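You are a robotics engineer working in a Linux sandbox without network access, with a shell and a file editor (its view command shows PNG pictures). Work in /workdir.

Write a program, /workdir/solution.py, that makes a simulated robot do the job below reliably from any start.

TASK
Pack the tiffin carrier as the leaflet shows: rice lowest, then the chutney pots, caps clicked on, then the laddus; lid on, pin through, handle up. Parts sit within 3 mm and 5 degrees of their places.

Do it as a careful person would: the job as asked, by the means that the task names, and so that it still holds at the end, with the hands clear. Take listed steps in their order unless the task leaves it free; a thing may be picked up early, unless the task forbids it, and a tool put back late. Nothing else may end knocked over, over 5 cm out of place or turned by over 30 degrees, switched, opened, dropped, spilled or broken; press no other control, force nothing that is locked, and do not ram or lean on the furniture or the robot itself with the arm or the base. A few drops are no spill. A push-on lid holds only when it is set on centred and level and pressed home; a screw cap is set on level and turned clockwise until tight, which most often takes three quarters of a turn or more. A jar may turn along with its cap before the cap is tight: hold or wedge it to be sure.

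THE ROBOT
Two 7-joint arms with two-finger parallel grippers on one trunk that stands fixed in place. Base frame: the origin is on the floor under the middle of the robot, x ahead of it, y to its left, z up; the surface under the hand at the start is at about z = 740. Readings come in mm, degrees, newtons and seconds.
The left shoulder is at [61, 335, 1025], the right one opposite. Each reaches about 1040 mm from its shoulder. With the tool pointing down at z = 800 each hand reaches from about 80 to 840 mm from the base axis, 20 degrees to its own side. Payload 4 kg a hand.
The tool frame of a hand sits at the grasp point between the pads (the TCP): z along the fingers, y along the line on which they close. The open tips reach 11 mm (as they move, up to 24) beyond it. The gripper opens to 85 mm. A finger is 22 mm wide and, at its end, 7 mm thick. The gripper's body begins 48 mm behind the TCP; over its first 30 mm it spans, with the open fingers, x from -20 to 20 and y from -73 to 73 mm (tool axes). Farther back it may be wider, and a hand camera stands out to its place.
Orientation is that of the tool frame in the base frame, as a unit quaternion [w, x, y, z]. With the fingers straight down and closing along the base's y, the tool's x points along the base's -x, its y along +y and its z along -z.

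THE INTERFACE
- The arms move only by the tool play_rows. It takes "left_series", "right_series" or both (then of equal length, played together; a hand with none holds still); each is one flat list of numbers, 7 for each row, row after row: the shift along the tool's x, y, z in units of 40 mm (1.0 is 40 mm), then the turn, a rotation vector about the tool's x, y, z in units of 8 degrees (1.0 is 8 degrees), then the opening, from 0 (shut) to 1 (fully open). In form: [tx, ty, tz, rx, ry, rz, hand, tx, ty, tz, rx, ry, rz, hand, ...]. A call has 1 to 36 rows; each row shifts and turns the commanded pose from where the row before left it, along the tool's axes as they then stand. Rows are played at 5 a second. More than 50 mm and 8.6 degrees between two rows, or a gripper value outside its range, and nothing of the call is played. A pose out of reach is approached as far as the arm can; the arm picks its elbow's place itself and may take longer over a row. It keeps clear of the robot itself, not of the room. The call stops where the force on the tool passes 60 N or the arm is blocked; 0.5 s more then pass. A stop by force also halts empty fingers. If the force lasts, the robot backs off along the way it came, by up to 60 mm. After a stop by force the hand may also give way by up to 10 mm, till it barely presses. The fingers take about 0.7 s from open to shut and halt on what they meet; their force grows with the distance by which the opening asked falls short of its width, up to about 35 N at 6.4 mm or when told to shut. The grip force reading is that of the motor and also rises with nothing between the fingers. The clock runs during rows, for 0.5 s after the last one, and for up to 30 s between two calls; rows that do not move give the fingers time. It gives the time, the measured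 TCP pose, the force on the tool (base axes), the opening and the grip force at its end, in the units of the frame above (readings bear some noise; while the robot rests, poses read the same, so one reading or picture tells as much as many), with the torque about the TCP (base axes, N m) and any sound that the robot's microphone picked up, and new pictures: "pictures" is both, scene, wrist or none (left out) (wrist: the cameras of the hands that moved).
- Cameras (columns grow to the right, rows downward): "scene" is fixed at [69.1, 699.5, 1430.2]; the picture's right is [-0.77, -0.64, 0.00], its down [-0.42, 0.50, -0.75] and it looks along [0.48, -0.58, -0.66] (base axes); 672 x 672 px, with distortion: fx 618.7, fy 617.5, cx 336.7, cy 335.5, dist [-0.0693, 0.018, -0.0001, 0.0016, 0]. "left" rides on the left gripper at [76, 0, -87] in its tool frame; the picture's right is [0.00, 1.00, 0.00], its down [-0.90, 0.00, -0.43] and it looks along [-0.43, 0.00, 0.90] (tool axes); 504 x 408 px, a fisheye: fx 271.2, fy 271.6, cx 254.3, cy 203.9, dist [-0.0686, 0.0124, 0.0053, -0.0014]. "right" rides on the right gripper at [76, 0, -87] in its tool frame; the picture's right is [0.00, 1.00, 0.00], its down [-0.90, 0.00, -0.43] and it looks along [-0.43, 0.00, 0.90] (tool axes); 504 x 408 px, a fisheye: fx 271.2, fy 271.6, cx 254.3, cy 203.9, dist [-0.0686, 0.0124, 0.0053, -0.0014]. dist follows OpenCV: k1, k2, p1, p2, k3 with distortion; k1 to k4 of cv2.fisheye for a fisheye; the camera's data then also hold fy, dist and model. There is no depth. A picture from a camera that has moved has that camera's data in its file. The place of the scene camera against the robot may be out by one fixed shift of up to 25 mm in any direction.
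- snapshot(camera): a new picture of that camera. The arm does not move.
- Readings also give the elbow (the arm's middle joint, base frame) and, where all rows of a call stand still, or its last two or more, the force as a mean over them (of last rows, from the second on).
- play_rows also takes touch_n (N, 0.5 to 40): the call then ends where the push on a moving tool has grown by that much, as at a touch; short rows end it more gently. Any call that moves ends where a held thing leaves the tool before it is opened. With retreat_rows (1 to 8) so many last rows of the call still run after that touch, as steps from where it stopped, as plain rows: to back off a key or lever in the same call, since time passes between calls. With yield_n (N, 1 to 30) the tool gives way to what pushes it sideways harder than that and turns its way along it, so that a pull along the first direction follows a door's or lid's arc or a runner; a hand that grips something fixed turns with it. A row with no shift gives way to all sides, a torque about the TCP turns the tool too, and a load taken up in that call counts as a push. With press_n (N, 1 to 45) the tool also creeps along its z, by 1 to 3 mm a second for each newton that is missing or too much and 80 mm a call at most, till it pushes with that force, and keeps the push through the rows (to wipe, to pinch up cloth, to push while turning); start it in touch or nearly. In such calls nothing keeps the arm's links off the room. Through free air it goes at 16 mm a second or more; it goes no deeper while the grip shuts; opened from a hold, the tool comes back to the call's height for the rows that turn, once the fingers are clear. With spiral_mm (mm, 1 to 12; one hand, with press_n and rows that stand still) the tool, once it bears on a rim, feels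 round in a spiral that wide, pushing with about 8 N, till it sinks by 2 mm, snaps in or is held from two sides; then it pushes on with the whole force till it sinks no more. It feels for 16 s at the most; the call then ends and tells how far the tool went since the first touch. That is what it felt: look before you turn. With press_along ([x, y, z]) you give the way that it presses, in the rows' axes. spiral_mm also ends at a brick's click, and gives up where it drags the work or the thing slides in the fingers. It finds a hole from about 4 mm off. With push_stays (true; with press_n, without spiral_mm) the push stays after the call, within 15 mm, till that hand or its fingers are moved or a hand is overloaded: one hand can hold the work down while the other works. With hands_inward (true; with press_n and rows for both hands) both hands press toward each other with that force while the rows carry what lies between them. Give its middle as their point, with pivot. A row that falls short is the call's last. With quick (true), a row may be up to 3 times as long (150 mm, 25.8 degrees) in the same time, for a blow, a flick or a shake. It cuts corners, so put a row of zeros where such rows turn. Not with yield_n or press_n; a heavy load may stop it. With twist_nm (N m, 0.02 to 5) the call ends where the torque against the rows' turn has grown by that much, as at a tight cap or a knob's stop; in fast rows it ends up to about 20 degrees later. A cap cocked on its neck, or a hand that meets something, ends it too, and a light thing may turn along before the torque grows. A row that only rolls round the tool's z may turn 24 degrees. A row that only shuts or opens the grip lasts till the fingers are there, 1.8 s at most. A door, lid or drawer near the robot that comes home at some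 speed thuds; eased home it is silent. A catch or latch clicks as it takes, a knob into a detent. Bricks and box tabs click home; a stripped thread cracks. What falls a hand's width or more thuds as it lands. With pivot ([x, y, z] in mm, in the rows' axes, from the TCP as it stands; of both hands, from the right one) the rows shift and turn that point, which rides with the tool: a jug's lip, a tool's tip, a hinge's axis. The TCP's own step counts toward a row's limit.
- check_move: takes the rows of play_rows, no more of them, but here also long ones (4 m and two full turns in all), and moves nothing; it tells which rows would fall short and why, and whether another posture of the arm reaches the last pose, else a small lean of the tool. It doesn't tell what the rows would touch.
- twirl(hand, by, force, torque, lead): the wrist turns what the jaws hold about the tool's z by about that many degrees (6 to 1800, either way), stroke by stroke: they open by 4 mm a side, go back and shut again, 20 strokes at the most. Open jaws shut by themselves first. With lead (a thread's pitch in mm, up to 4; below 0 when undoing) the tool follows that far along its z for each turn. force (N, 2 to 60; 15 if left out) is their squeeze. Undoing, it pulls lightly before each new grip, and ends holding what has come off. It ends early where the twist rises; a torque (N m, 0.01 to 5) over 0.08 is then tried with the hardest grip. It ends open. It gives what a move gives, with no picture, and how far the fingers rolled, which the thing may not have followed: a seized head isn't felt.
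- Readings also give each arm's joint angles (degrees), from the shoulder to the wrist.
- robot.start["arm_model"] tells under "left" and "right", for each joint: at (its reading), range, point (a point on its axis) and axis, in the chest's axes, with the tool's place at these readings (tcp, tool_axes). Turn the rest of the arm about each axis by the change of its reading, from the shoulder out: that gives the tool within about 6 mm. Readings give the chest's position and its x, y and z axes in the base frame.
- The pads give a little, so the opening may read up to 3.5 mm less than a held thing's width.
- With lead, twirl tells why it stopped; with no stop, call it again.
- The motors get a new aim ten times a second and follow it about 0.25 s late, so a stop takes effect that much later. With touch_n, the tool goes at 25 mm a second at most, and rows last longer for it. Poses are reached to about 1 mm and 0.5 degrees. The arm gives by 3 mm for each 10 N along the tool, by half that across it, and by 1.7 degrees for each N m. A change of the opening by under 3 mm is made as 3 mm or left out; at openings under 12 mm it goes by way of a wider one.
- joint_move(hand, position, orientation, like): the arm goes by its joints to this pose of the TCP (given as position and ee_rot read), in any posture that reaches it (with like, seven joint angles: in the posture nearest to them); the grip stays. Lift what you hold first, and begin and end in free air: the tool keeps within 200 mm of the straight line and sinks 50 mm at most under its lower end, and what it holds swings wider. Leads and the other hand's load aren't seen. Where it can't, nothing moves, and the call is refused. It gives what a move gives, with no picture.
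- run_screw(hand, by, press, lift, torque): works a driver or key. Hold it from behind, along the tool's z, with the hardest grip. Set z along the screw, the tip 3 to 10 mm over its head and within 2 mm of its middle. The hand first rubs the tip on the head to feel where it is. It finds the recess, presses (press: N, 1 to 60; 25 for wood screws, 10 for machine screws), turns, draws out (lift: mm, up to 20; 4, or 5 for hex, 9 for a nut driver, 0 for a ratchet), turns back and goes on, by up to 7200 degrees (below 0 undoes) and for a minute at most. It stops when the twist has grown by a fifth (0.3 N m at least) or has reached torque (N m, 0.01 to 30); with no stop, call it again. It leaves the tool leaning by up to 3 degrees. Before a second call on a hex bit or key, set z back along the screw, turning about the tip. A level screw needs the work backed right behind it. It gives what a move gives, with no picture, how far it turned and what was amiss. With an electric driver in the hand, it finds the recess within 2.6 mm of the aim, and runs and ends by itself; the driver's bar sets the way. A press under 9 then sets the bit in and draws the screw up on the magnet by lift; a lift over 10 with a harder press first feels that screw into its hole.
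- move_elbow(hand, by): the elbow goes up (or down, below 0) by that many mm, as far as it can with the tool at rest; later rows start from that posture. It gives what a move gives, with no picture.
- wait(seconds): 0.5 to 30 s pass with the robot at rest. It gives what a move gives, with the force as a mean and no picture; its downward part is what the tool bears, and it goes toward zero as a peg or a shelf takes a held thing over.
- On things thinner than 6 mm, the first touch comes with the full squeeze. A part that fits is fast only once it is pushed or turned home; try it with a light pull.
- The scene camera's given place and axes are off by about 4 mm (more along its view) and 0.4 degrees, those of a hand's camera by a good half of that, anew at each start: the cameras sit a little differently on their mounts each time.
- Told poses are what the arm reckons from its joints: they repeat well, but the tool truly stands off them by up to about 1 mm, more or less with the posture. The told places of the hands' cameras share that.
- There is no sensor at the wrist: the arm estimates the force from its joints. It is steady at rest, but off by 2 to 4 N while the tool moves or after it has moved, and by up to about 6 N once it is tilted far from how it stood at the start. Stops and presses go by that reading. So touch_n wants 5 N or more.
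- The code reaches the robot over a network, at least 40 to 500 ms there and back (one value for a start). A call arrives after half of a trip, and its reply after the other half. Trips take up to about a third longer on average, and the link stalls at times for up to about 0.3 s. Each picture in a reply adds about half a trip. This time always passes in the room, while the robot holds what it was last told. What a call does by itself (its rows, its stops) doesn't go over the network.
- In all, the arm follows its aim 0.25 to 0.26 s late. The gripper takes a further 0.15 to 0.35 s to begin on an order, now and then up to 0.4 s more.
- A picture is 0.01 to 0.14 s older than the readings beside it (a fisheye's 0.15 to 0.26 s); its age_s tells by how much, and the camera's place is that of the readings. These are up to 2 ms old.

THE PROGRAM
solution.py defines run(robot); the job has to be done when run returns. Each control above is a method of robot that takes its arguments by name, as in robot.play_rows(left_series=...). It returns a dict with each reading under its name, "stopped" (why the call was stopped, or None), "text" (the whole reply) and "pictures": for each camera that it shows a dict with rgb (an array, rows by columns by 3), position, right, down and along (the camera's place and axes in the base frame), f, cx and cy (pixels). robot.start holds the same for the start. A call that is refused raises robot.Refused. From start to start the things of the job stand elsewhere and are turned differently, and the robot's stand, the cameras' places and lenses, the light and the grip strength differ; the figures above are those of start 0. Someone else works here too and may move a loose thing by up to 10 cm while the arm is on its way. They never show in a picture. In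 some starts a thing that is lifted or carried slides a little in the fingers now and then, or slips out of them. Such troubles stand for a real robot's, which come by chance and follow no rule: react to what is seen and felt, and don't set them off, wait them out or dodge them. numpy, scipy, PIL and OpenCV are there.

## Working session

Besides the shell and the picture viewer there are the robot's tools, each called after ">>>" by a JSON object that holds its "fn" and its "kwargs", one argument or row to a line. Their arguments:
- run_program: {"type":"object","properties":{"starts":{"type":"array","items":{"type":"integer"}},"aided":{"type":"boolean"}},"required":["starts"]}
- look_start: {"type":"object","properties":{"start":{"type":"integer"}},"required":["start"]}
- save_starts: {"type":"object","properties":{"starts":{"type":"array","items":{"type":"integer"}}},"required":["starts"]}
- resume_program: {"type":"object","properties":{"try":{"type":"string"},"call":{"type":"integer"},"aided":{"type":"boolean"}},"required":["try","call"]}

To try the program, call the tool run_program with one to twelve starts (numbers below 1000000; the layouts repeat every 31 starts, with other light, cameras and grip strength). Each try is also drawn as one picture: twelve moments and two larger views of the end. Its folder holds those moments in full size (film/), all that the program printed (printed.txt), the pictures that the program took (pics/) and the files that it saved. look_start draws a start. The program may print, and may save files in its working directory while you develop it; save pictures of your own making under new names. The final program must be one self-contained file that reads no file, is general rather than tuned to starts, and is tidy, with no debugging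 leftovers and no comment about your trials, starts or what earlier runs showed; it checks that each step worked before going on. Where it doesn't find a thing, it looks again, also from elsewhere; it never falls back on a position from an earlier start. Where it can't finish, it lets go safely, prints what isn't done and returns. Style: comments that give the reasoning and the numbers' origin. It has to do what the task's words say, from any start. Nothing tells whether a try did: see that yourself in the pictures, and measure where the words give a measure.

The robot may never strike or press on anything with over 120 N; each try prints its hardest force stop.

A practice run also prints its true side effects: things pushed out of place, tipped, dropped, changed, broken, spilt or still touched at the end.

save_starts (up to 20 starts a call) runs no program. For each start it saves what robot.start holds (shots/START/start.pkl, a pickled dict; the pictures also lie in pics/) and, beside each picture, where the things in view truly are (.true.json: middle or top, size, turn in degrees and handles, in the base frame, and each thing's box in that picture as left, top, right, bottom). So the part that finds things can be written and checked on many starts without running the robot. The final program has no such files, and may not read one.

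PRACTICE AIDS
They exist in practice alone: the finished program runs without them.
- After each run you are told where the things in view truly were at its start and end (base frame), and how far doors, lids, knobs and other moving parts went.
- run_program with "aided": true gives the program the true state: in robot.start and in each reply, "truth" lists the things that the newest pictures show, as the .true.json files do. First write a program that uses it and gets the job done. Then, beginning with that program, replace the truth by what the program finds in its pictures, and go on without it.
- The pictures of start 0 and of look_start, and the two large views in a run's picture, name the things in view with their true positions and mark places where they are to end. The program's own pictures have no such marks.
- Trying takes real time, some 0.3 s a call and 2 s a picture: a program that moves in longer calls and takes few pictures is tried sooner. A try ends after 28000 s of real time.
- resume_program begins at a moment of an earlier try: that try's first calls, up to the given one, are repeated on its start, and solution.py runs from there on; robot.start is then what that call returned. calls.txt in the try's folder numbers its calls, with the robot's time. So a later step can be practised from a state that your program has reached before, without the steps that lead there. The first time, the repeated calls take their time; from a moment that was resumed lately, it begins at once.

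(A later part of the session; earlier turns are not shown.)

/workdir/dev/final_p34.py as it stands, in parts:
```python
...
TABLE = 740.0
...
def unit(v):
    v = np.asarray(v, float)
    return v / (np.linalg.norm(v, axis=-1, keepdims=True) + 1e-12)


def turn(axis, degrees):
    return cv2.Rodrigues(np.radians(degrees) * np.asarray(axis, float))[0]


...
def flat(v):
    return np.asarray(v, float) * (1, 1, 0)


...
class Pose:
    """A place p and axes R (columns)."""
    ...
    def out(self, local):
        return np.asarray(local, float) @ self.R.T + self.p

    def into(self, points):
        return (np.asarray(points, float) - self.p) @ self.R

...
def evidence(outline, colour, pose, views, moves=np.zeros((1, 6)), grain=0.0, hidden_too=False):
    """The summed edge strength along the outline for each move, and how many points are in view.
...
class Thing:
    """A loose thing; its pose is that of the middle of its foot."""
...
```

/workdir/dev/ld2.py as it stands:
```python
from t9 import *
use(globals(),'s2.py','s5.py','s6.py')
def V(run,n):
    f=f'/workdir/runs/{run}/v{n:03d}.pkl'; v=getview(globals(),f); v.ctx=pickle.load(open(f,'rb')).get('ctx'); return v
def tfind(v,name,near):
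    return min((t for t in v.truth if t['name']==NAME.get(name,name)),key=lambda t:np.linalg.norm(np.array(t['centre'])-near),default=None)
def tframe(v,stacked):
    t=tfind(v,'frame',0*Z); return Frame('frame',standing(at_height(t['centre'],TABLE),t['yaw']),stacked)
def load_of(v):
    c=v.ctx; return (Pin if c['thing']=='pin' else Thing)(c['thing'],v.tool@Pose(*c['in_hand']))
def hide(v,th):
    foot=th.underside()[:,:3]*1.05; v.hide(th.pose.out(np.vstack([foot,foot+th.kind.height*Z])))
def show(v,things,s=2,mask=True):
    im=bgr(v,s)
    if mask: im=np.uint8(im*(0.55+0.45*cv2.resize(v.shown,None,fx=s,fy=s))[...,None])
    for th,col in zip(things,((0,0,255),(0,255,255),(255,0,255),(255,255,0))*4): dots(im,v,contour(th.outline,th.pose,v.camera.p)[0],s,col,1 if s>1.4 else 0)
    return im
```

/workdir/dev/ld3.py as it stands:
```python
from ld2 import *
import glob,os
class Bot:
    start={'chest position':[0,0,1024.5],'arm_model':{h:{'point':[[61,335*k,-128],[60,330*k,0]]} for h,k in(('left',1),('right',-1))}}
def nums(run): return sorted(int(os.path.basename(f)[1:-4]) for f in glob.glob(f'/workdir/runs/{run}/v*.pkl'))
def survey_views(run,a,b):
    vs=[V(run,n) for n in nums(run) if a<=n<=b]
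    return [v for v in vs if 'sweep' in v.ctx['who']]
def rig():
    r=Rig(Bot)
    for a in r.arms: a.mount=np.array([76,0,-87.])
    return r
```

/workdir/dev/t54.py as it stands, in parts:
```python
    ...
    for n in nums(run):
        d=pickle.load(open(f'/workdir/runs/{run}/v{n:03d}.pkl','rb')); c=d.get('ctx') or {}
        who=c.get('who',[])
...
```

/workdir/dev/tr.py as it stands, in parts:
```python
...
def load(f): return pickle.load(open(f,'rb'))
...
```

View /workdir/v/m.png

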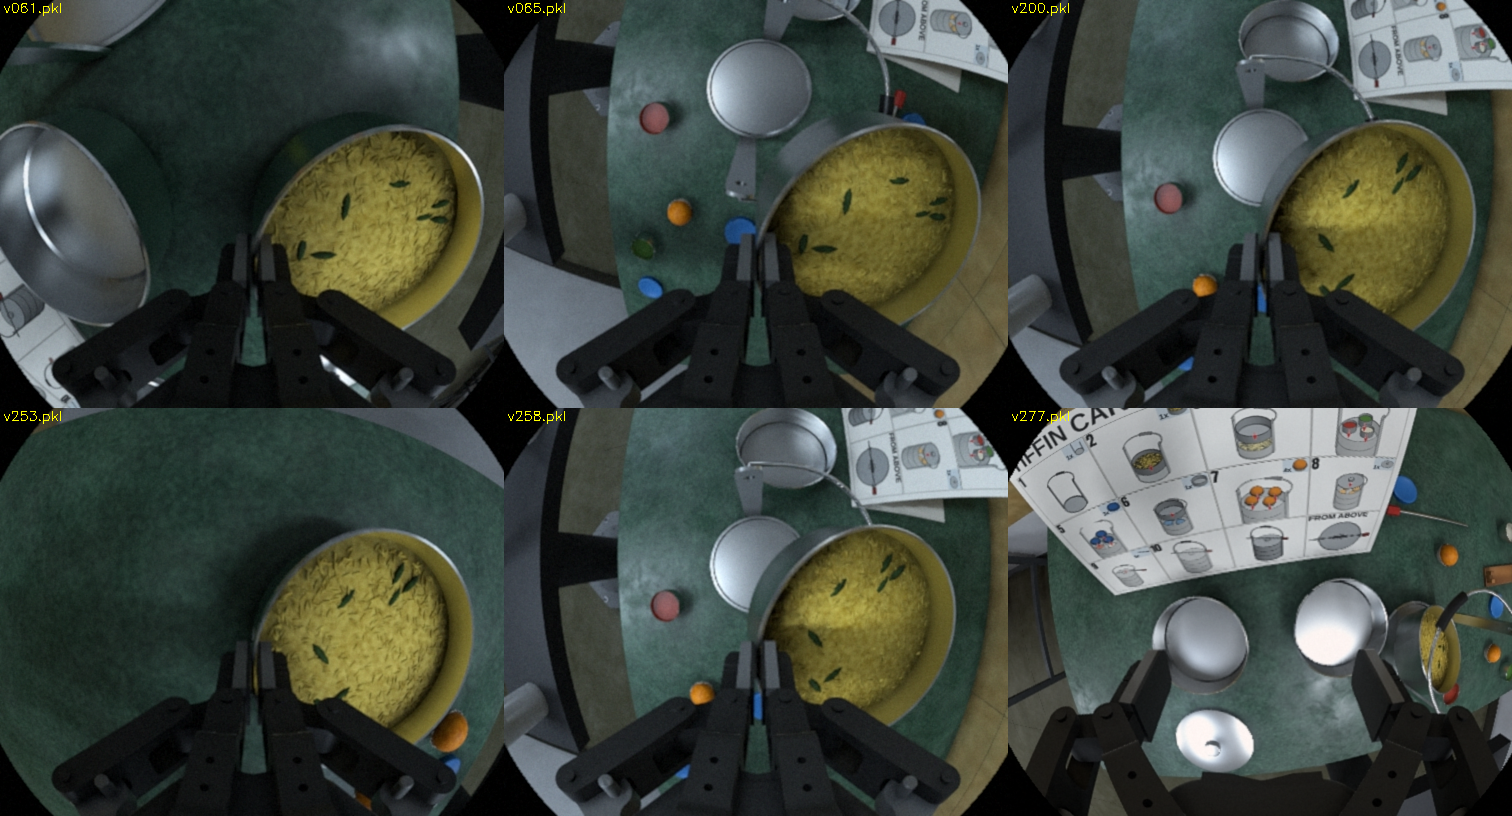

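```bash
cd /workdir/dev; cat > t55.py <<'EOF'
from ld3 import *
import sys
S=np.arange(-30,10.1,1.0); D=np.arange(-4,15.1,1.0)
def marks(th,taken,v,grip):
    pose=v.tool@taken; g=pose.out(grip); ax=unit(np.cross(Z,flat(pose.p-g)))
    mv=np.array([(*(s*Z+turn(ax,d)@(pose.p-g)-(pose.p-g)),*(d*ax)) for s in S for d in D])
    f=[evidence(th.outline,b,pose,[v],mv) for b in (None,th.kind.border)]
    return sum(t/max(c,1) for t,c in f).reshape(len(S),len(D))
for run in sys.argv[1:]:
    first=None
    for n in nums(run):
        d=pickle.load(open(f'/workdir/runs/{run}/v{n:03d}.pkl','rb')); c=d.get('ctx') or {}
        who=c.get('who',[])
        if c.get('thing') is None or 'tier' not in c['thing']: continue
        if 'close' in who[-2:]: first=n; taken=None; continue
        if c.get('in_hand') is None or first is None or 'look' not in who[-1:]: continue
        v=V(run,n)
        if taken is None:
            taken=Pose(*c['in_hand']); v0=V(run,first); th=Thing(c['thing'],v.tool@taken); grip=taken.into(0*Z)
            a=marks(th,taken,v0,grip)*(np.abs(S)<=4)[:,None]*(np.abs(D)<=2); i0,j0=np.unravel_index(a.argmax(),a.shape)
        b=marks(th,taken,v,grip); i,j=np.unravel_index(b.argmax(),b.shape)
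        p=(v.tool@taken).p
        t=tfind(v,c['thing'],p); z=t['centre'][2]-27.5-p[2]
        ds,dd=S[i]-S[i0],D[j]-D[j0]
        print(run,n,c['thing'].replace(' ','_'),f"h{v.tool.p[2]-TABLE:.0f} first {a.max():.2f} now {b.max():.2f} slide {ds:.0f} droop {dd:.0f} centre {ds-1.17*dd:.1f} true {z:.1f} tilt {t.get('tilt')}")
EOF
python3 t55.py 065_start1738; R=$(ls /workdir/runs | grep -E "^0(3[5-9]|48|51|62|65)" | while read d; do [ -f /workdir/runs/$d/dev.txt ] && ls /workdir/runs/$d/v*.pkl >/dev/null 2>&1 && echo $d; done); python3 t55.py $R > t55.out; python3 - <<'EOF'
import numpy as np
L=[l.split() for l in open('/workdir/dev/t55.out')]
for k in('rice_tier','tier'):
    A=[(float(f[13])-float(f[15]),float(f[9]),float(f[11]),' '.join(f)) for f in L if f[2]==k]
    e=np.array([a[0] for a in A]); print(k,len(A),np.percentile(e,[0,1,5,25,50,75,95,99,100]).round(1))
    for a in sorted(A,key=lambda a:-abs(a[0]))[:12]: print('   ',a[3])
EOF
```

```text
065_start1738 65 rice_tier h288 first 0.90 now 0.86 slide 6 droop 6 centre -1.0 true -5.9 tilt 1
065_start1738 67 rice_tier h289 first 0.90 now 0.77 slide -3 droop 2 centre -5.3 true -6.8 tilt 1
065_start1738 71 rice_tier h103 first 0.90 now 0.83 slide -3 droop 2 centre -5.3 true -6.4 tilt 1
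065_start1738 140 rice_tier h289 first 0.92 now 0.82 slide 7 droop 6 centre -0.0 true -5.5 tilt 1
065_start1738 142 rice_tier h288 first 0.92 now 0.83 slide -3 droop 2 centre -5.3 true -6.5 tilt 1
065_start1738 146 rice_tier h102 first 0.92 now 0.93 slide -4 droop 1 centre -5.2 true -5.7 tilt 1
065_start1738 200 rice_tier h288 first 0.91 now 0.68 slide 0 droop 4 centre -4.7 true -6.0 tilt 5
065_start1738 202 rice_tier h289 first 0.91 now 0.73 slide -20 droop -5 centre -14.2 true -6.4 tilt 5
065_start1738 206 rice_tier h105 first 0.91 now 0.66 slide -20 droop -5 centre -14.2 true -5.9 tilt 5
065_start1738 258 rice_tier h286 first 0.84 now 0.55 slide 4 droop 11 centre -8.9 true -17.9 tilt 10
rice_tier 97 [-8.3 -7.8 -1.1  0.4  0.9  1.9  5.2  6.7  9. ]
    065_start1738 258 rice_tier h286 first 0.84 now 0.55 slide 4 droop 11 centre -8.9 true -17.9 tilt 10
    065_start1738 206 rice_tier h105 first 0.91 now 0.66 slide -20 droop -5 centre -14.2 true -5.9 tilt 5
    065_start1738 202 rice_tier h289 first 0.91 now 0.73 slide -20 droop -5 centre -14.2 true -6.4 tilt 5
    051_start1135 89 rice_tier h287 first 0.74 now 0.64 slide 8 droop 7 centre -0.2 true -6.8 tilt 1
    038_start16 167 rice_tier h287 first 0.88 now 0.83 slide 10 droop 5 centre 4.2 true -1.7 tilt 1
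    036_start24 93 rice_tier h278 first 0.91 now 0.78 slide 11 droop 4 centre 6.3 true 0.8 tilt 1
    065_start1738 140 rice_tier h289 first 0.92 now 0.82 slide 7 droop 6 centre -0.0 true -5.5 tilt 1
    036_start12 88 rice_tier h279 first 0.91 now 0.86 slide 6 droop 5 centre 0.2 true -4.9 tilt 1
    036_start28 119 rice_tier h280 first 0.92 now 0.65 slide 9 droop 5 centre 3.2 true -1.7 tilt 1
    065_start1738 65 rice_tier h288 first 0.90 now 0.86 slide 6 droop 6 centre -1.0 true -5.9 tilt 1
    037_start21 133 rice_tier h288 first 0.85 now 0.74 slide 10 droop 6 centre 3.0 true -1.7 tilt 1
    048_start12 87 rice_tier h287 first 0.91 now 0.84 slide 6 droop 6 centre -1.0 true -5.5 tilt 1
tier 184 [-9.2 -6.9 -3.3 -0.8  0.2  0.8  1.6  3.6  5.4]
    062_start1135 129 tier h131 first 0.49 now 0.68 slide -16 droop -6 centre -9.0 true 0.2 tilt 0
    062_start1135 126 tier h280 first 0.49 now 0.57 slide -16 droop -6 centre -9.0 true -0.1 tilt 0
    036_start27 407 tier h280 first 0.81 now 0.64 slide -8 droop -2 centre -5.7 true 0.8 tilt 9
    062_start1498 286 tier h280 first 0.71 now 0.83 slide -13 droop -5 centre -7.2 true -1.6 tilt 1
    048_start10 168 tier h279 first 0.76 now 0.67 slide 8 droop 3 centre 4.5 true -0.9 tilt 0
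    036_start27 411 tier h88 first 0.81 now 0.56 slide -6 droop -1 centre -4.8 true 0.4 tilt 9
    037_start14 142 tier h88 first 0.95 now 0.63 slide 8 droop 5 centre 2.2 true -2.7 tilt 5
    051_start28 373 tier h280 first 0.89 now 0.79 slide -9 droop -4 centre -4.3 true 0.2 tilt 0
    036_start11 118 tier h282 first 0.75 now 0.85 slide -6 droop -3 centre -2.5 true 1.6 tilt 0
    036_start11 121 tier h132 first 0.75 now 0.87 slide -6 droop -3 centre -2.5 true 1.3 tilt 1
    037_start29 438 tier h178 first 0.72 now 0.67 slide -4 droop -2 centre -1.7 true 1.7 tilt 1
    036_start28 410 tier h180 first 0.91 now 0.86 slide -5 droop -2 centre -2.7 true 0.6 tilt 1
```

```bash
cd /workdir/dev; cat sim.py | head -70; grep -v "  fit " ../runs/065_start421/dev.txt | cut -c1-170 | sed -n '/^#37[0-9]/,/^#44[0-9]/p' | head -50
```

```text
from ld3 import *
import sys
def load_scene(run):
    f=f'/workdir/dev/cache/{run}.pkl'
    if not os.path.exists(f):
        if run<'023': vs=[v for v in getviews(globals(),run,False) if v.tool.p[2]>950]
        else: vs=[v for v in (V(run,n) for n in nums(run) if n<48) if v.tool.p[2]>1030 and v.width>80][:16]
        ok=[]
        for h in('left','right'):
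            w=[v for v in vs if v.hand==h]
            if w and calibrate(w) is not None: ok+=w
        m=TableMap(ok); th=find_things(m,{k:v.count for k,v in KINDS.items()},[],0,FOLDED); m.rp=m.rest_posts(th); m.lp=m.leaflet_posts(); hands={v.hand for v in ok}; m.views=[]; m.levels={}
        pickle.dump((m,th,hands),open(f,'wb'))
    m,th,hands=pickle.load(open(f,'rb')); m.rest_posts=lambda t:m.rp; m.leaflet_posts=lambda:m.lp
    return m,th,hands
class FakeCarry:
    def __init__(s,job,st): s.job,s.st=job,st; st.thing.pose=st.pose
    def d(s,st):
        R=(st.pose@st.hold.tool).R
        return f"{st.arm.name[0]}{angle_between(R[:,2],-Z):.0f}{'s' if st.slant else ''}r{s.job.scene.room(st,s.job.scene.obstacles(st.thing)):.0f}"
    def leave(s,to):
        print(f"[{s.st.thing.name} {s.d(s.st)} {s.st.pose.p[:2].round()}>{to.pose.p[:2].round()}"+(f" by {wrap(to.pose.yaw-s.st.pose.yaw):.0f}" if s.st.thing.shape=='frame' else '')+']',end=' '); s.st.thing.pose=to.pose
class Sim(Job):
    def use(s,a): return a
    def take(s,st,**k): return FakeCarry(s,st)
    def overview(s,*a): pass
def simulate(m,th,hands,tag):
    j=Sim(Bot); j.arms=[a for a in j.arms if a.name in hands]; j.scene=sc=Scene(m,th,j.arms,0,[]); t0=time.time()
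    for a in j.arms: a.mount=np.array([76,0,-87.]); a.travel=lambda *a,**k:None; a.look=lambda:None
    for t in th:
        if t.shape=='pin': t.locate=lambda v:True
    print(tag,len(th),end=': ')
    try:
        j.prepare(); print(f'{time.time()-t0:.0f}s',end=' ')
        for n in range(15):
            st,f=j.plan(n); r=sc.room(st,sc.obstacles(st.thing))
            if r<6: print(st.thing.name[:3],f'r{r:.0f}',end=' ')
            sc.loose.remove(st.thing); sc.frame.stack(sc.frame.stacked+(st.thing.kind.radius>50))
        print('H',[a.name[0] for a,R in handle_ways(j.arms,j.scene.frame.pose)][:1],end='')
    except Trouble as e: print('TROUBLE',e,end='')
    print(f' {time.time()-t0:.0f}s',flush=True)
    return j
ALL='022_start0 025_start1 020_start2 025_start3 031_start4 025_start5 025_start6 025_start7 027_start8 031_start9 031_start10 020_start11 031_start13 031_start15 020_start17 031_start18 020_start22 027_start25 027_start26 027_start30'.split()
if __name__=='__main__':
    os.makedirs('/workdir/dev/cache',exist_ok=True)
    for run in (ALL[int(sys.argv[1])::2] if sys.argv[1] in '01' else sys.argv[1:]): simulate(*load_scene(run),run)
```

```bash
cd /workdir/dev; cat s1.py | sed -n 1,208p
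```

```text
"""Packs the tiffin carrier in the leaflet's order.

Lengths are in mm, angles in degrees. "Frame axes" have their origin on the
table under the middle of the carrier's frame, x through the two uprights and
y towards the side on which the handle lies folded.
"""
from collections import Counter, namedtuple
from contextlib import suppress
from copy import copy
from functools import cached_property, lru_cache, partial
from itertools import chain, combinations, groupby, islice, product

import cv2
import numpy as np
from scipy.ndimage import gaussian_filter1d, uniform_filter
from scipy.optimize import least_squares
from scipy.spatial.distance import cdist
from scipy.spatial.transform import Rotation

TABLE = 740.0
X, Y, Z = np.eye(3)


class Trouble(Exception):
    """A step could not be done."""


class Slip(Trouble):
    """A held thing has left the fingers."""


class OutOfReach(Trouble):
    """The arm has gone as far as it can, which is short of its goal."""


# ---------------------------------------------------------------- geometry

def unit(v):
    v = np.asarray(v, float)
    return v / (np.linalg.norm(v, axis=-1, keepdims=True) + 1e-12)


def turn(axis, degrees):
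    return cv2.Rodrigues(np.radians(degrees) * np.asarray(axis, float))[0]


def turn_vector(matrix):
    return np.degrees(Rotation.from_matrix(matrix).as_rotvec())


def angle_between(a, b):
    return float(np.degrees(np.arccos(np.clip(np.dot(a, b), -1, 1))))


def heading(v):
    return float(np.degrees(np.arctan2(v[1], v[0])))


def polar(radius, degrees, z=0.0):
    a = np.radians(degrees)
    return np.stack(np.broadcast_arrays(radius * np.cos(a), radius * np.sin(a), z), -1).astype(float)


def wrap(degrees):
    return (degrees + 180.0) % 360.0 - 180.0


def flat(v):
    return np.asarray(v, float) * (1, 1, 0)


def apart(a, b):
    """Distance as seen from above."""
    return float(np.hypot(a[0] - b[0], a[1] - b[1]))


def at_height(p, z):
    return np.array([p[0], p[1], z], float)


class Pose:
    """A place p and axes R (columns)."""

    def __init__(self, p, R=np.eye(3)):
        self.p, self.R = np.array(p, float), np.array(R, float)

    @property
    def yaw(self):
        return heading(self.R[:, 0])

    def out(self, local):
        return np.asarray(local, float) @ self.R.T + self.p

    def into(self, points):
        return (np.asarray(points, float) - self.p) @ self.R

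    def __matmul__(self, other):
        return Pose(self.out(other.p), self.R @ other.R)

    def inverse(self):
        return Pose(-self.p @ self.R, self.R.T)

    def moved(self, shift):
        return Pose(self.p + shift, self.R)

    def lifted_to(self, z):
        return Pose(at_height(self.p, z), self.R)


def difference(a, b):
    """How far two poses differ, in mm or degrees, whichever is more."""
    return max(np.linalg.norm(a.p - b.p), np.linalg.norm(turn_vector(a.R.T @ b.R)))


def standing(p, yaw=0.0):
    return Pose(p, turn(Z, yaw))


DOWN = np.diag([-1.0, 1.0, -1.0])  # the tool pointing down, its camera on the -x side


def pointing_down(yaw, lean=0.0):
    """Tool axes with the camera on the side opposite to `yaw`.

    A positive lean tips the fingers about their closing line towards `yaw`,
    so the pads stay upright and the wrist goes over to the camera's side.
    """
    return turn(Z, yaw) @ turn(Y, -lean) @ DOWN


def yaw_and_tilt(R):
    """Splits tool axes into turn(Z, yaw) @ turn(tilt) @ DOWN, with a level tilt vector."""
    tilt = unit((R[1, 2], -R[0, 2], 0)) * angle_between(R[:, 2], -Z)
    yaw = heading(-(turn(tilt, -1) @ R)[:, 0])
    return yaw, turn(Z, -yaw) @ tilt


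# ------------------------------------------------------------ hand's shape

def tip_reach(width):
    """How far the finger tips stand beyond the TCP: 11 mm open, 24 mm shut.

    Each finger swings on a 57 mm link, which is upright at an opening of 10 mm.
    """
    return -32.6 + np.sqrt(57.15 ** 2 - (width / 2 - 5.1) ** 2)


def tips_at(point, R, width):
    """The tool's pose that has the middle of the finger tips at the point."""
    return Pose(point - R[:, 2] * tip_reach(width), R)


@lru_cache(None)
def hand_blocks(width):
    """The hand as blocks in tool axes, each its middle and three half edges.

    The sizes were measured in pictures of one hand taken by the other.
    """
    w, tip = width / 2, tip_reach(width)
    boxes = [((0, w + 3.5, tip - 18.75), (11, 3.5, 18.75)),  # pad
             ((0, w + 9.5, tip - 21), (8, 2.5, 17)),         # its backing
             ((0, 0, -62), (19, 32, 14)),                    # palm
             ((0, 0, -86), (19, 42, 14)),
             ((-44, 0, -103), (12, 17, 19)),                 # block opposite the camera
             ((83, 0, -99), (18, 16, 17)),                   # camera
             ((56, 0, -153), (20, 46, 13))]                  # housing above it
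    blocks = [np.vstack([middle, np.diag(half)]) for middle, half in boxes]
    joint, knuckle = np.array([0, w + 7.6, tip - 43.7]), np.array([0, w + 26, tip - 51])
    crank = np.array([0, np.interp(width, (0, 17, 47, 85), (52.5, 56, 61, 64.5)),
                      np.interp(width, (0, 17, 47, 85), (-61, -65, -74, -86))])
    for a, b, half in (((0, 12.7, -80), joint, 19.5), (joint, knuckle, 13.5), (knuckle, crank, 13.5)):
        along = unit(b - a)  # the finger's links are 13 mm thick
        blocks.append(np.array([(a + b) / 2, half * X, (b - a) / 2 + 4 * along, 6.5 * np.cross(X, along)]))
    return blocks + [b * (1, -1, 1) for b in blocks if b[0, 1] > 0]


@lru_cache(None)
def hand_balls(width):
    """The hand as rows of x, y, z and a radius: its blocks' surfaces, and the wrist."""
    balls = [(0, 0, -z, 39) for z in range(135, 290, 25)]
    for block in hand_blocks(width):
        steps = [np.linspace(-1, 1, 2 + int(np.linalg.norm(half) / 6)) for half in block[1:]]
        balls += [(*(block[0] + np.dot(s, block[1:])), 0) for s in product(*steps) if np.abs(s).max() == 1]
    return np.array(balls)


def placed(pose, balls):
    return np.column_stack([pose.out(balls[:, :3]), balls[:, 3]])


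def clearance(balls, obstacles):
    """The least gap, up to 20, between balls and obstacles.

    An obstacle is made of upright posts: rows of x, y, the top's height and a radius.
    """
    least, low = 20.0, balls[:, 2] - balls[:, 3]
    for posts in obstacles:
        middle = posts[:, :2].mean(0)
        extent = (np.linalg.norm(posts[:, :2] - middle, axis=1) + posts[:, 3]).max() + least
        near = balls[(low < posts[:, 2].max() + least)
                     & (np.linalg.norm(balls[:, :2] - middle, axis=1) - balls[:, 3] < extent)]
        if len(near):
            side, over = cdist(near[:, :2], posts[:, :2]) - posts[:, 3], near[:, 2:3] - posts[:, 2]
            gaps = np.where((side > 0) & (over > 0), np.sqrt(side * side + over * over), np.maximum(side, over))
            least = min(least, (gaps - near[:, 3:]).min())
    return float(least)
```

```bash
cd /workdir/dev; grep -v "  fit " ../runs/065_start421/dev.txt | cut -c1-170 | grep -n "left the tool" ; grep -v "  fit " ../runs/065_start421/dev.txt | cut -c1-170 | awk '/left the tool/{c++} {print c":"$0}' | grep -B12 -A28 "cap can't" | head -70
```

```text
14:#95 TEXT ['stopped in row 5 (right hand): the held thing left the tool; the commanded pose is now the measured one']
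15:#95 TROUBLE ['prepare', 'h', 'leave', 'travel'] h272 at[587.2  34.6] the right arm was stopped in row 5 (right hand): the held thing left the tool
120:#352 TEXT ['heard: thud', 'stopped in row 21 (right hand): the held thing left the tool; the commanded pose is now the measured one']
121:#352 TROUBLE ['h', 'pack', 'sight_frame', 'travel'] h279 at[641.4 -85.7] the right arm was stopped in row 21 (right hand): the held thing left the tool
2:#350   kept_low rows 20 low z60 end [ 751.6 -183.9 1020. ] 
2:#351 pack cap t=897
3:#352 TEXT ['heard: thud', 'stopped in row 21 (right hand): the held thing left the tool; the commanded pose is now the measured one']
4:#352 TROUBLE ['h', 'pack', 'sight_frame', 'travel'] h279 at[641.4 -85.7] the right arm was stopped in row 21 (right hand): the held thing left the tool
4:#352 put_down  t=902
4:#353 survey  t=903
4:#387   survey moved [] missing ['cap'] odd 5
4:#389   overview cam[ -2.   -0.6 385. ] yaw-89 lean20
4:#395   inspect 5 seen[0.1 0.4] TRUE cap off[-0.3  1.5] foot0.0 tilt0
4:#395   inspect 3 seen[-1.4 -0.3] TRUE red pot off[-0.7  0.8] foot0.0 tilt0
4:#395   inspect 4 seen[ 1.1 -0.7] TRUE white pot off[ 1.1 -0.3] foot0.0 tilt0
4:#395   examine cap [615.  -41.4] 4 Fallen s0.42 tilt=41 z102 e[ 0.9 -3.   6.4] tilt145
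4:#395 TROUBLE ['run', 'run', 'run', 'take_stock'] h280 at[546.1 -90.9] the cap can't be stood upright
4:#395 put_down  t=988
4:#395 survey  t=988
4:#427   survey moved [] missing ['cap'] odd 5
4:#429   overview cam[ -1.5   1.  384.4] yaw-89 lean20
4:#435   inspect 5 seen[0.5 0.8] TRUE cap off[-0.3  1.5] foot0.0 tilt0
4:#435   inspect 3 seen[-0.   1.4] TRUE red pot off[-0.7  0.8] foot0.0 tilt0
4:#435   inspect 4 seen[ 0.5 -0.9] TRUE white pot off[ 1.1 -0.3] foot0.0 tilt0
4:#435   examine cap [614.7 -41.1] 4 Fallen s0.42 tilt=42 z102 e[ 0.9 -3.2  5.8] tilt145
4:#435 TROUBLE ['run', 'run', 'run', 'take_stock'] h280 at[545.  -90.7] the cap can't be stood upright
4:#435 put_down  t=1106
4:#435 survey  t=1106
4:#467   survey moved [] missing ['cap'] odd 5
4:#469   overview cam[ -0.9   1.9 386.9] yaw-90 lean20
4:#475   inspect 5 seen[0.5 0.6] TRUE cap off[-0.3  1.5] foot0.0 tilt0
4:#475   inspect 3 seen[-1.   0.3] TRUE red pot off[-0.7  0.8] foot0.0 tilt0
4:#475   inspect 4 seen[ 0.1 -0.9] TRUE white pot off[ 1.1 -0.3] foot0.0 tilt0
4:#475   examine cap [615.  -41.5] 4 Fallen s0.43 tilt=41 z101 e[ 0.8 -3.5  5.1] tilt145
4:#475 TROUBLE ['run', 'run', 'run', 'take_stock'] h280 at[546.5 -91.2] the cap can't be stood upright
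4:#475 put_down  t=1222
4:#475 survey  t=1222
4:#509   survey moved [] missing ['cap'] odd 5
4:#511   overview cam[ -0.9   2.1 386.4] yaw-90 lean20
4:#517   inspect 5 seen[0.5 0.5] TRUE cap off[-0.3  1.5] foot0.0 tilt0
4:#517   inspect 3 seen[-1.   0.1] TRUE red pot off[-0.7  0.8] foot0.0 tilt0
4:#517   inspect 4 seen[ 0.8 -0.9] TRUE white pot off[ 1.1 -0.3] foot0.0 tilt0
4:#517   examine cap [614.7 -41.1] 4 Fallen s0.44 tilt=40 z103 e[ 0.9 -2.3  6.8] tilt145
4:#517 TROUBLE ['run', 'run', 'run', 'take_stock'] h280 at[546.  -89.7] the cap can't be stood upright
4:#517 put_down  t=1341
4:#517 survey  t=1341
4:#549   survey moved [] missing ['cap'] odd 5
4:#551   overview cam[ -1.9  -0.4 387. ] yaw-90 lean20
4:#557   inspect 5 seen[0.2 0.5] TRUE cap off[-0.3  1.5] foot0.0 tilt0
4:#557   inspect 3 seen[-1.4  0.3] TRUE red pot off[-0.7  0.8] foot0.0 tilt0
4:#557   inspect 4 seen[ 0.7 -0.7] TRUE white pot off[ 1.1 -0.3] foot0.0 tilt0
4:#557   examine cap [614.9 -41.6] 4 Fallen s0.43 tilt=39 z102 e[ 0.9 -2.4  5.9] tilt145
4:#557 TROUBLE ['run', 'run', 'run', 'take_stock'] h280 at[546.9 -90.3] the cap can't be stood upright
4:#557 put_down  t=1458
4:#557 survey  t=1458
4:#589   survey moved [] missing ['cap'] odd 5
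4:#591   overview cam[ -1.5  -2.1 384.8] yaw-89 lean20
4:#597   inspect 5 seen[0.3 0.4] TRUE cap off[-0.3  1.5] foot0.0 tilt0
4:#597   inspect 3 seen[-0.6  0.7] TRUE red pot off[-0.7  0.8] foot0.0 tilt0
4:#597   inspect 4 seen[ 1.1 -0.6] TRUE white pot off[ 1.1 -0.3] foot0.0 tilt0
4:#597   examine cap [614.9 -41.2] 4 Fallen s0.41 tilt=43 z101 e[ 0.9 -3.6  5.3] tilt145
4:#597 TROUBLE ['run', 'run', 'run', 'take_stock'] h279 at[545.9 -91.5] the cap can't be stood upright
4:#597 put_down  t=1575
4:#597 survey  t=1575
4:#631   survey moved [] missing ['cap'] odd 5
4:#633   overview cam[ -2.2  -0.8 386.5] yaw-89 lean20
4:#639   inspect 5 seen[-0.  0.] TRUE cap off[-0.3  1.5] foot0.0 tilt0
4:#639   inspect 3 seen[-1.  -0.1] TRUE red pot off[-0.7  0.8] foot0.0 tilt0
4:#639   inspect 4 seen[ 1.1 -0.8] TRUE white pot off[ 1.1 -0.3] foot0.0 tilt0
4:#639   examine cap [615.1 -41. ] 4 Fallen s0.42 tilt=41 z102 e[ 0.9 -2.9  5.9] tilt145
4:#639 TROUBLE ['run', 'run', 'run', 'take_stock'] h280 at[546.5 -89.4] the cap can't be stood upright
4:#639 put_down  t=1692
4:#639 survey  t=1692
4:#671   survey moved [] missing ['cap'] odd 5
```

```bash
cd /workdir/dev; ls cache | wc -l; cat t9.py | head -30; time python3 t53.py 0 2 2>&1 | tail -8
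```

```text
32
from ld import *
use(globals(),'s1.py','s3.py','s4.py')
import time
np.set_printoptions(precision=1,suppress=True,linewidth=170)
NAME={'frame':'tiffin frame','tier':'tiffin tier','lid':'tiffin lid','cap':'blue pot cap','pin':'locking pin','red pot':'chutney pot','green pot':'chutney pot','white pot':'chutney pot'}
def tr_things(vs):
    out=[]
    for v in vs[::-1]:
        for t in v.truth or []:
            if not any(o['name']==t['name'] and apart(o['centre'],t['centre'])<5 for o in out): out.append(t)
    return out
def err(th,T):
    c=th.pose.out((91.5,0,0)) if th.name=='pin' else th.pose.p
    t=min((t for t in T if t['name']==NAME.get(th.name,th.name)),key=lambda t:apart(t['centre'],c),default=None)
    if t is None: return 'notruth'
    s=f"{apart(t['centre'],c):.1f}"
    if th.name=='frame': s+=f"/{wrap(th.pose.yaw-t['yaw']):.1f}d"
    if th.name=='pin': s+=f"/{wrap(th.pose.yaw+180-t['yaw']):.1f}d z{th.pose.p[2]-TABLE:.1f},{th.pose.out((195,0,0))[2]-TABLE:.1f} dz{c[2]-t['centre'][2]:.1f}"
    return s
def drawmap(m,things,fix):
    im=np.uint8(np.dstack([m.bare*160]*3)); P=lambda p:(int((p[1]+1150)/3),int(p[0]/3))
    for x,y,z,r in np.vstack([fix]+[t.posts() for t in things]): cv2.circle(im,P((x,y)),int(r/3),(255,int(min(255,z-740)),0),1)
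    return np.ascontiguousarray(im[::-1,::-1])
if __name__=='__main__':
  ims=[]
  for s in (2,11,13,17,10,22):
    vs=getviews(globals(),f'020_start{s}'); T=tr_things(vs)
    for h in('left','right'):
        w=[v for v in vs if v.hand==h]
        if calibrate(w[:-2]) is None: print('no cal',h)
tier   45 dist 286 high 232 (max 414) level<=65: 0.98 <=115: 1.00 none 0.00 turn left 11 of 90 depth 220->198 (min 81) time 0.10 max 1.2 rows 27 over 0.000
pot    45 dist 258 high 203 (max 403) level<=65: 0.93 <=115: 0.98 none 0.00 turn left 23 of 82 depth 145->198 (min 66) time 0.11 max 0.8 rows 26 over 0.005
cap    45 dist 332 high 215 (max 467) level<=65: 0.96 <=115: 0.98 none 0.00 turn left 32 of 100 depth 160->205 (min 33) time 0.11 max 0.9 rows 30 over 0.004
laddu  60 dist 303 high 191 (max 377) level<=65: 0.92 <=115: 0.93 none 0.03 turn left 25 of 90 depth 172->226 (min 39) time 0.17 max 1.4 rows 26 over 0.003
lid    15 dist 432 high 202 (max 205) level<=65: 1.00 <=115: 1.00 none 0.00 turn left 0 of 43 depth 96->240 (min 213) time 0.06 max 0.2 rows 27 over 0.000
pin    15 dist 381 high 281 (max 419) level<=65: 0.00 <=115: 0.93 none 0.00 turn left 52 of 105 depth 203->212 (min 153) time 0.09 max 0.3 rows 27 over 0.000
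real	1m25.757s
user	1m23.668s
sys	0m2.220s
```

```bash
cd /workdir/runs; cat 065_start1801/printed.txt; grep -E "inspect [0-9]|nudge|TROUBLE|^#[0-9]+ pack" 065_start1801/dev.txt | cut -c1-130 | head -70
```

```text
the right arm was stopped in row 7 (right hand): the held thing left the tool
the right arm was stopped in row 8 (right hand): the held thing left the tool
the left arm was stopped in row 11 (left hand): the held thing left the tool
the right arm was stopped in row 14 (right hand): the held thing left the tool
ric0.0 tie3.2 gre0.9 red1.3 whi1.3 cap2.8 cap2.1 cap1.4 tie2.2 lad0.8 lad1.5 lad1.6 lad1.6 lid1.0 pin1.0 real 1735s
#82 TROUBLE ['step', 'take', '_t', 'reach'] h119 at[489.5 106.6] the right arm was stopped in row 7 (right hand): the held thing l
#127 pack rice tier t=355
#141   inspect 0 seen[-0.1  0.8] TRUE rice tier off[0. 0.] foot0.4 tilt0
#141   inspect 0 seen[-0.1  0.8] TRUE rice tier off[0. 0.] foot0.4 tilt0
#141   inspect 0 seen[-0.1  0.8] TRUE rice tier off[0. 0.] foot0.4 tilt0
#154 pack tier t=428
#167   inspect 1 seen[2.  0.6] TRUE tier off[2.1 0.7] foot0.4 tilt0
#167   inspect 1 seen[2.  0.6] TRUE tier off[2.1 0.7] foot0.4 tilt0
#167   inspect 1 seen[2.  0.6] TRUE tier off[2.1 0.7] foot0.4 tilt0
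#167 nudge tier t=458
#178   inspect 1 seen[0.2 1. ] TRUE tier off[0.1 1. ] foot0.4 tilt0
#178   inspect 1 seen[0.2 1. ] TRUE tier off[0.1 1. ] foot0.4 tilt0
#189 pack green pot t=516
#202   inspect 2 seen[0.3 1.5] TRUE green pot off[0.5 0.7] foot0.0 tilt0
#202   inspect 1 seen[0.2 1. ] TRUE tier off[0.1 1. ] foot0.4 tilt0
#202   inspect 2 seen[0.3 1.5] TRUE green pot off[0.5 0.7] foot0.0 tilt0
#216 pack red pot t=592
#228   inspect 3 seen[-1.   0.5] TRUE red pot off[-0.8  0.1] foot0.0 tilt0
#228   inspect 1 seen[-0.3  1.5] TRUE tier off[0.1 1. ] foot0.4 tilt0
#228   inspect 2 seen[0.2 1.6] TRUE green pot off[0.5 0.7] foot0.0 tilt0
#228   inspect 3 seen[-1.   0.5] TRUE red pot off[-0.8  0.1] foot0.0 tilt0
#242 pack white pot t=661
#254   inspect 4 seen[0.8 0.8] TRUE white pot off[1.4 0.1] foot0.0 tilt0
#254   inspect 1 seen[0.3 1.4] TRUE tier off[0.1 1. ] foot0.4 tilt0
#254   inspect 2 seen[0.2 1.4] TRUE green pot off[0.5 0.7] foot0.0 tilt0
#254   inspect 3 seen[-0.9  0.8] TRUE red pot off[-0.8  0.1] foot0.0 tilt0
#254   inspect 4 seen[0.8 0.9] TRUE white pot off[1.4 0.1] foot0.0 tilt0
#267 pack cap t=731
#289   inspect 5 seen[ 0.5 -1.9] TRUE cap off[ 0.3 -1.3] foot0.0 tilt0
#289   inspect 1 seen[-0.3  2.1] TRUE tier off[0.2 2. ] foot0.4 tilt0
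#289   inspect 5 seen[ 0.6 -1.8] TRUE cap off[ 0.3 -1.3] foot0.0 tilt0
#289   inspect 3 seen[-1.   0.7] TRUE red pot off[-0.7  1.1] foot0.0 tilt0
#289   inspect 4 seen[0.6 1.7] TRUE white pot off[0.6 1.2] foot0.0 tilt0
#289 nudge cap t=774
#300   inspect 1 seen[-0.1  2.3] TRUE tier off[0.2 2. ] foot0.4 tilt0
#300   inspect 5 seen[-0.5  1.8] TRUE cap off[-0.3  1.8] foot0.0 tilt0
#300   inspect 3 seen[-1.   0.9] TRUE red pot off[-0.7  1.1] foot0.0 tilt0
#300   inspect 4 seen[1.  2.4] TRUE white pot off[0.6 1.2] foot0.0 tilt0
#311 pack cap t=831
#332   inspect 6 seen[0.1 0.5] TRUE cap off[-0.7  1.1] foot0.0 tilt0
#332   inspect 1 seen[-0.4  2.7] TRUE tier off[-0.7  2.1] foot0.4 tilt0
#332   inspect 5 seen[-0.8  1.8] TRUE cap off[-0.3  1.8] foot0.0 tilt0
#332   inspect 6 seen[0.2 0.6] TRUE cap off[-0.7  1.1] foot0.0 tilt0
#332   inspect 4 seen[0.6 2.6] TRUE white pot off[0.6 1.2] foot0.0 tilt0
#345 pack cap t=912
#367   inspect 7 seen[1.2 0.5] TRUE cap off[0.4 0.2] foot0.0 tilt0
#367   inspect 1 seen[-0.1  2.4] TRUE tier off[-0.6  3.1] foot0.4 tilt0
#367   inspect 5 seen[-0.9  1.9] TRUE cap off[-0.2  2.8] foot0.0 tilt0
#367   inspect 6 seen[ 0.7 -0.2] TRUE cap off[-0.7  1.1] foot0.0 tilt0
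#367   inspect 7 seen[1.1 0.3] TRUE cap off[0.4 0.2] foot0.0 tilt0
#367 nudge cap t=957
#378   inspect 1 seen[-0.2  2.8] TRUE tier off[-0.6  3.1] foot0.4 tilt0
#378   inspect 5 seen[-0.8  2.1] TRUE cap off[-0.2  2.8] foot0.0 tilt0
#378   inspect 6 seen[0.  1.1] TRUE cap off[-0.6  2.1] foot0.0 tilt0
#378   inspect 7 seen[1.4 0.4] TRUE cap off[0.4 0.2] foot0.0 tilt0
#378 nudge cap t=988
#390   inspect 1 seen[-0.3  2.5] TRUE tier off[-0.6  3.1] foot0.4 tilt0
#390   inspect 5 seen[-0.7  1.9] TRUE cap off[-0.2  2.8] foot0.0 tilt0
#390   inspect 6 seen[-0.6  0.8] TRUE cap off[-0.6  2.1] foot0.0 tilt0
#390   inspect 7 seen[0.1 2. ] TRUE cap off[-0.4  1.3] foot0.0 tilt0
#403 pack tier t=1061
#417   inspect 8 seen[ 0.6 -1.5] TRUE tier off[ 0.9 -1.1] foot0.4 tilt0
#417   inspect 8 seen[ 0.6 -1.5] TRUE tier off[ 0.9 -1.1] foot0.4 tilt0
#417   inspect 8 seen[ 0.6 -1.5] TRUE tier off[ 0.9 -1.1] foot0.4 tilt0
#417 nudge tier t=1089
#429   inspect 8 seen[0.1 0.2] TRUE tier off[0.1 1. ] foot0.4 tilt0
#429   inspect 8 seen[0.1 0.2] TRUE tier off[0.1 1. ] foot0.4 tilt0
#429 nudge tier t=1119
#440   inspect 8 seen[-0.6  1.5] TRUE tier off[-0.7  2.1] foot0.4 tilt0
#440   inspect 8 seen[-0.6  1.5] TRUE tier off[-0.7  2.1] foot0.4 tilt0
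```

```bash
cd /workdir/runs; for d in 03[6-9]* 0[4-6]*; do grep -h "^ric" $d/printed.txt 2>/dev/null | sed "s/^/$d /"; done | cut -c1-150; cat ../dev/st3.py
```

```text
036_start11 ric1.0 tie0.0 gre0.9 red1.7 whi1.4 cap0.7 cap0.9 cap0.9 tie2.0 lad1.2 lad0.4 lad2.3 lad1.0 lid1.0 pin1.0 real 2732s
036_start12 ric1.4 tie1.0 gre0.2 red1.9 whi0.4 cap2.1 cap1.8 cap1.3 tie1.0 lad0.9 lad0.1 lad0.9 lad1.4 lid1.4 pin1.0 real 1924s
036_start24 ric1.0 tie1.0 gre1.3 red1.6 whi1.1 cap1.0 cap0.4 cap0.1 tie1.0 lad0.8 lad0.6 lad0.6 lad0.6 lid1.0 pin1.0 real 1899s
036_start27 ric1.0 tie1.0 gre0.6 red1.2 whi0.3 cap0.8 cap0.8 cap1.1 tie1.0 lad1.2 lad1.1 lad0.8 lad0.8 lid1.4 pin1.0 real 2181s
036_start28 ric1.0 tie1.0 gre0.1 red1.1 whi1.7 cap1.3 cap0.4 cap0.3 tie0.0 lad0.9 lad0.6 lad1.4 lad1.4 lid0.0 pin2.0 real 2019s
037_start14 ric0.0 tie0.0 gre0.5 red1.4 whi1.5 cap0.6 cap1.2 cap0.6 tie1.0 lad1.2 lad0.4 lad1.2 lad0.4 lid1.0 pin1.4 real 1840s
037_start16 ric0.0 tie1.0 gre0.9 red2.7 whi2.0 cap0.9 cap1.8 cap1.2 tie1.4 lad0.9 lad0.8 lad1.1 lad1.3 lid1.0 pin1.0 real 1798s
037_start17 ric1.4 tie1.4 gre1.4 red0.7 whi1.8 cap1.2 cap0.7 cap0.5 tie0.0t2 lad0.9 lad1.1 lad1.2 lad1.3 lid1.0 pin0.0 real 1851s
037_start21 ric1.4 tie1.0 gre1.5 red0.8 whi1.3 cap1.5 cap0.6 cap1.0 tie2.0 lad0.3 lad2.2 lad0.8 lad1.2 lid0.0 pin0.0 real 1877s
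037_start25 ric1.0 tie1.0 gre0.4 red1.6 whi1.8 cap1.2 cap0.7 cap1.2 tie0.0 lad1.6 lad0.9 lad1.8 lad0.2 lid0.0 pin1.0 real 1259s
037_start29 ric0.0 tie1.0 gre0.5 red1.3 whi0.2 cap0.6 cap1.1 cap1.5 tie1.4 lad0.9 lad0.3 lad0.7 lad1.3 lid0.0 pin0.0 real 2472s
038_start15 ric0.0 tie1.0 gre0.3 red1.8 whi1.4 cap0.7 cap1.1 cap1.5 real 1188s
038_start16 ric0.0 tie1.4 gre1.2 red1.8 whi1.1 cap3.2 real 4036s
039_start16 ric1.0 tie0.0 gre0.4 red1.5 whi1.5 cap0.6 cap1.3 cap1.1 real 1358s
039_start19 ric0.0 tie0.0 gre0.9 red1.1 whi2.1 cap0.6 cap1.1 cap0.3 real 1191s
051_start1037 ric0.0 tie2.2 gre0.4 red0.6 whi1.8 cap2.4 cap0.6 cap0.9 tie1.4 lad1.4 lad0.9 lad1.8 lad2.7 lid2.0 pin1.0 real 1601s
051_start1135 ric0.0 tie1.0 gre1.2 red1.9 whi2.0 cap0.7 cap1.9 cap0.6 tie0.0 lad1.1 lad0.5 lad0.5 lad1.1 lid1.0 pin1.4 real 1474s
051_start1232 ric1.4 tie1.0 gre0.3 red1.6 whi1.5 cap1.0 cap0.6 cap1.5 tie2.0 lad0.8 lad0.6 lad1.4 lad0.6 lid2.0 pin1.4 real 1691s
051_start27 ric0.0 tie1.0 gre0.9 red0.7 whi0.2 cap0.9 cap0.7 cap0.2 tie0.0 lad0.6 lad0.8 lad0.8 lad0.6 lid0.0 pin0.0 real 1236s
051_start28 ric1.0 tie1.0 gre1.4 red1.7 whi1.2 cap0.9 cap1.4 cap0.4 tie2.0 lad1.1 lad1.2 lad0.6 lad2.0 lid1.0 pin0.0 real 1297s
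051_start29 ric1.0 tie1.0 gre1.3 red0.7 whi1.7 cap0.9 cap2.3 cap0.6 tie1.0 lad0.7 lad0.7 lad1.7 lad0.8 lid0.0 pin1.0 real 1473s
065_start1801 ric0.0 tie3.2 gre0.9 red1.3 whi1.3 cap2.8 cap2.1 cap1.4 tie2.2 lad0.8 lad1.5 lad1.6 lad1.6 lid1.0 pin1.0 real 1735s
065_start1833 ric1.4 tie0.0 gre2.1 red1.2 whi1.7 cap1.1 cap0.4 cap1.6 tie0.0 lad0.9 lad0.5 lad0.9 lad1.8 lid0.0 pin1.0 real 1769s
065_start1897 ric1.4 tie1.0 gre0.9 red0.3 whi1.4 cap0.9 cap0.7 cap0.3 tie0.0 lad1.0 lad0.4 lad1.3 lad0.4 lid1.0 pin1.4 real 1551s
065_start421 ric1.0 tie1.0 gre0.6 red1.1 whi1.1 cap1.5 real 1843s
065_start460 ric1.0 tie1.4 gre0.6 red1.6 whi0.8 cap1.9 cap1.6 cap0.7 tie2.0 lad1.3 lad1.3 lad1.7 lad0.8 lid1.0 pin1.0 real 1608s
import glob,pickle,re,sys,numpy as np
np.set_printoptions(precision=1,suppress=True,linewidth=200)
def pol(r,a): return r*np.array([np.cos(np.radians(a)),np.sin(np.radians(a))])
A=[]
for d in sum((sorted(glob.glob(f'/workdir/runs/{n}_*')) for n in sys.argv[1:]),[]):
    last={}
    for f in sorted(glob.glob(d+'/v*.pkl'),key=lambda f:int(re.findall(r'v(\d+)\.pkl',f)[0])):
        v=pickle.load(open(f,'rb')); c=v['ctx']
        if c and v['truth'] and 'overview' in c['who'] and c['done'] in (2,8,9,13): last[c['done']]=v['truth']
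    out=d.split('/')[-1].ljust(12)
    for a,b,z,name,zz,r,slots in ((2,8,820,'blue pot cap',827,36.5,(90,210,330)),(9,13,870,'laddu',868,40,(45,135,225,315))):
        if b not in last or a not in last: continue
        def rel(T,name,z):
            F=[t for t in T if t['name']=='tiffin frame'][0]; y=np.radians(F['yaw']); R=np.array([[np.cos(y),np.sin(y)],[-np.sin(y),np.cos(y)]])
            return [R@np.subtract(t['centre'],F['centre'])[:2] for t in T if t['name']==name and abs(t['centre'][2]-z)<5]
        try: t0,t1=rel(last[a],'tiffin tier',z)[0],rel(last[b],'tiffin tier',z)[0]
        except IndexError: continue
        P=rel(last[b],name,zz)
        if len(P)<len(slots): continue
        e=[min((p-pol(r,s) for p in P),key=np.linalg.norm) for s in slots]
        f,t=max(map(np.linalg.norm,e)),max(np.linalg.norm(x-t1) for x in e); A.append((a,np.linalg.norm(t1-t0),np.linalg.norm(t1),f,t))
        out+=f' | tier {t0}->{t1} worst: frame {f:.1f} tier {t:.1f}'
    print(out)
A=np.array(A)
for a in (2,9): print(a,'mean',A[A[:,0]==a].mean(0)[1:],'max',A[A[:,0]==a].max(0)[1:])
```

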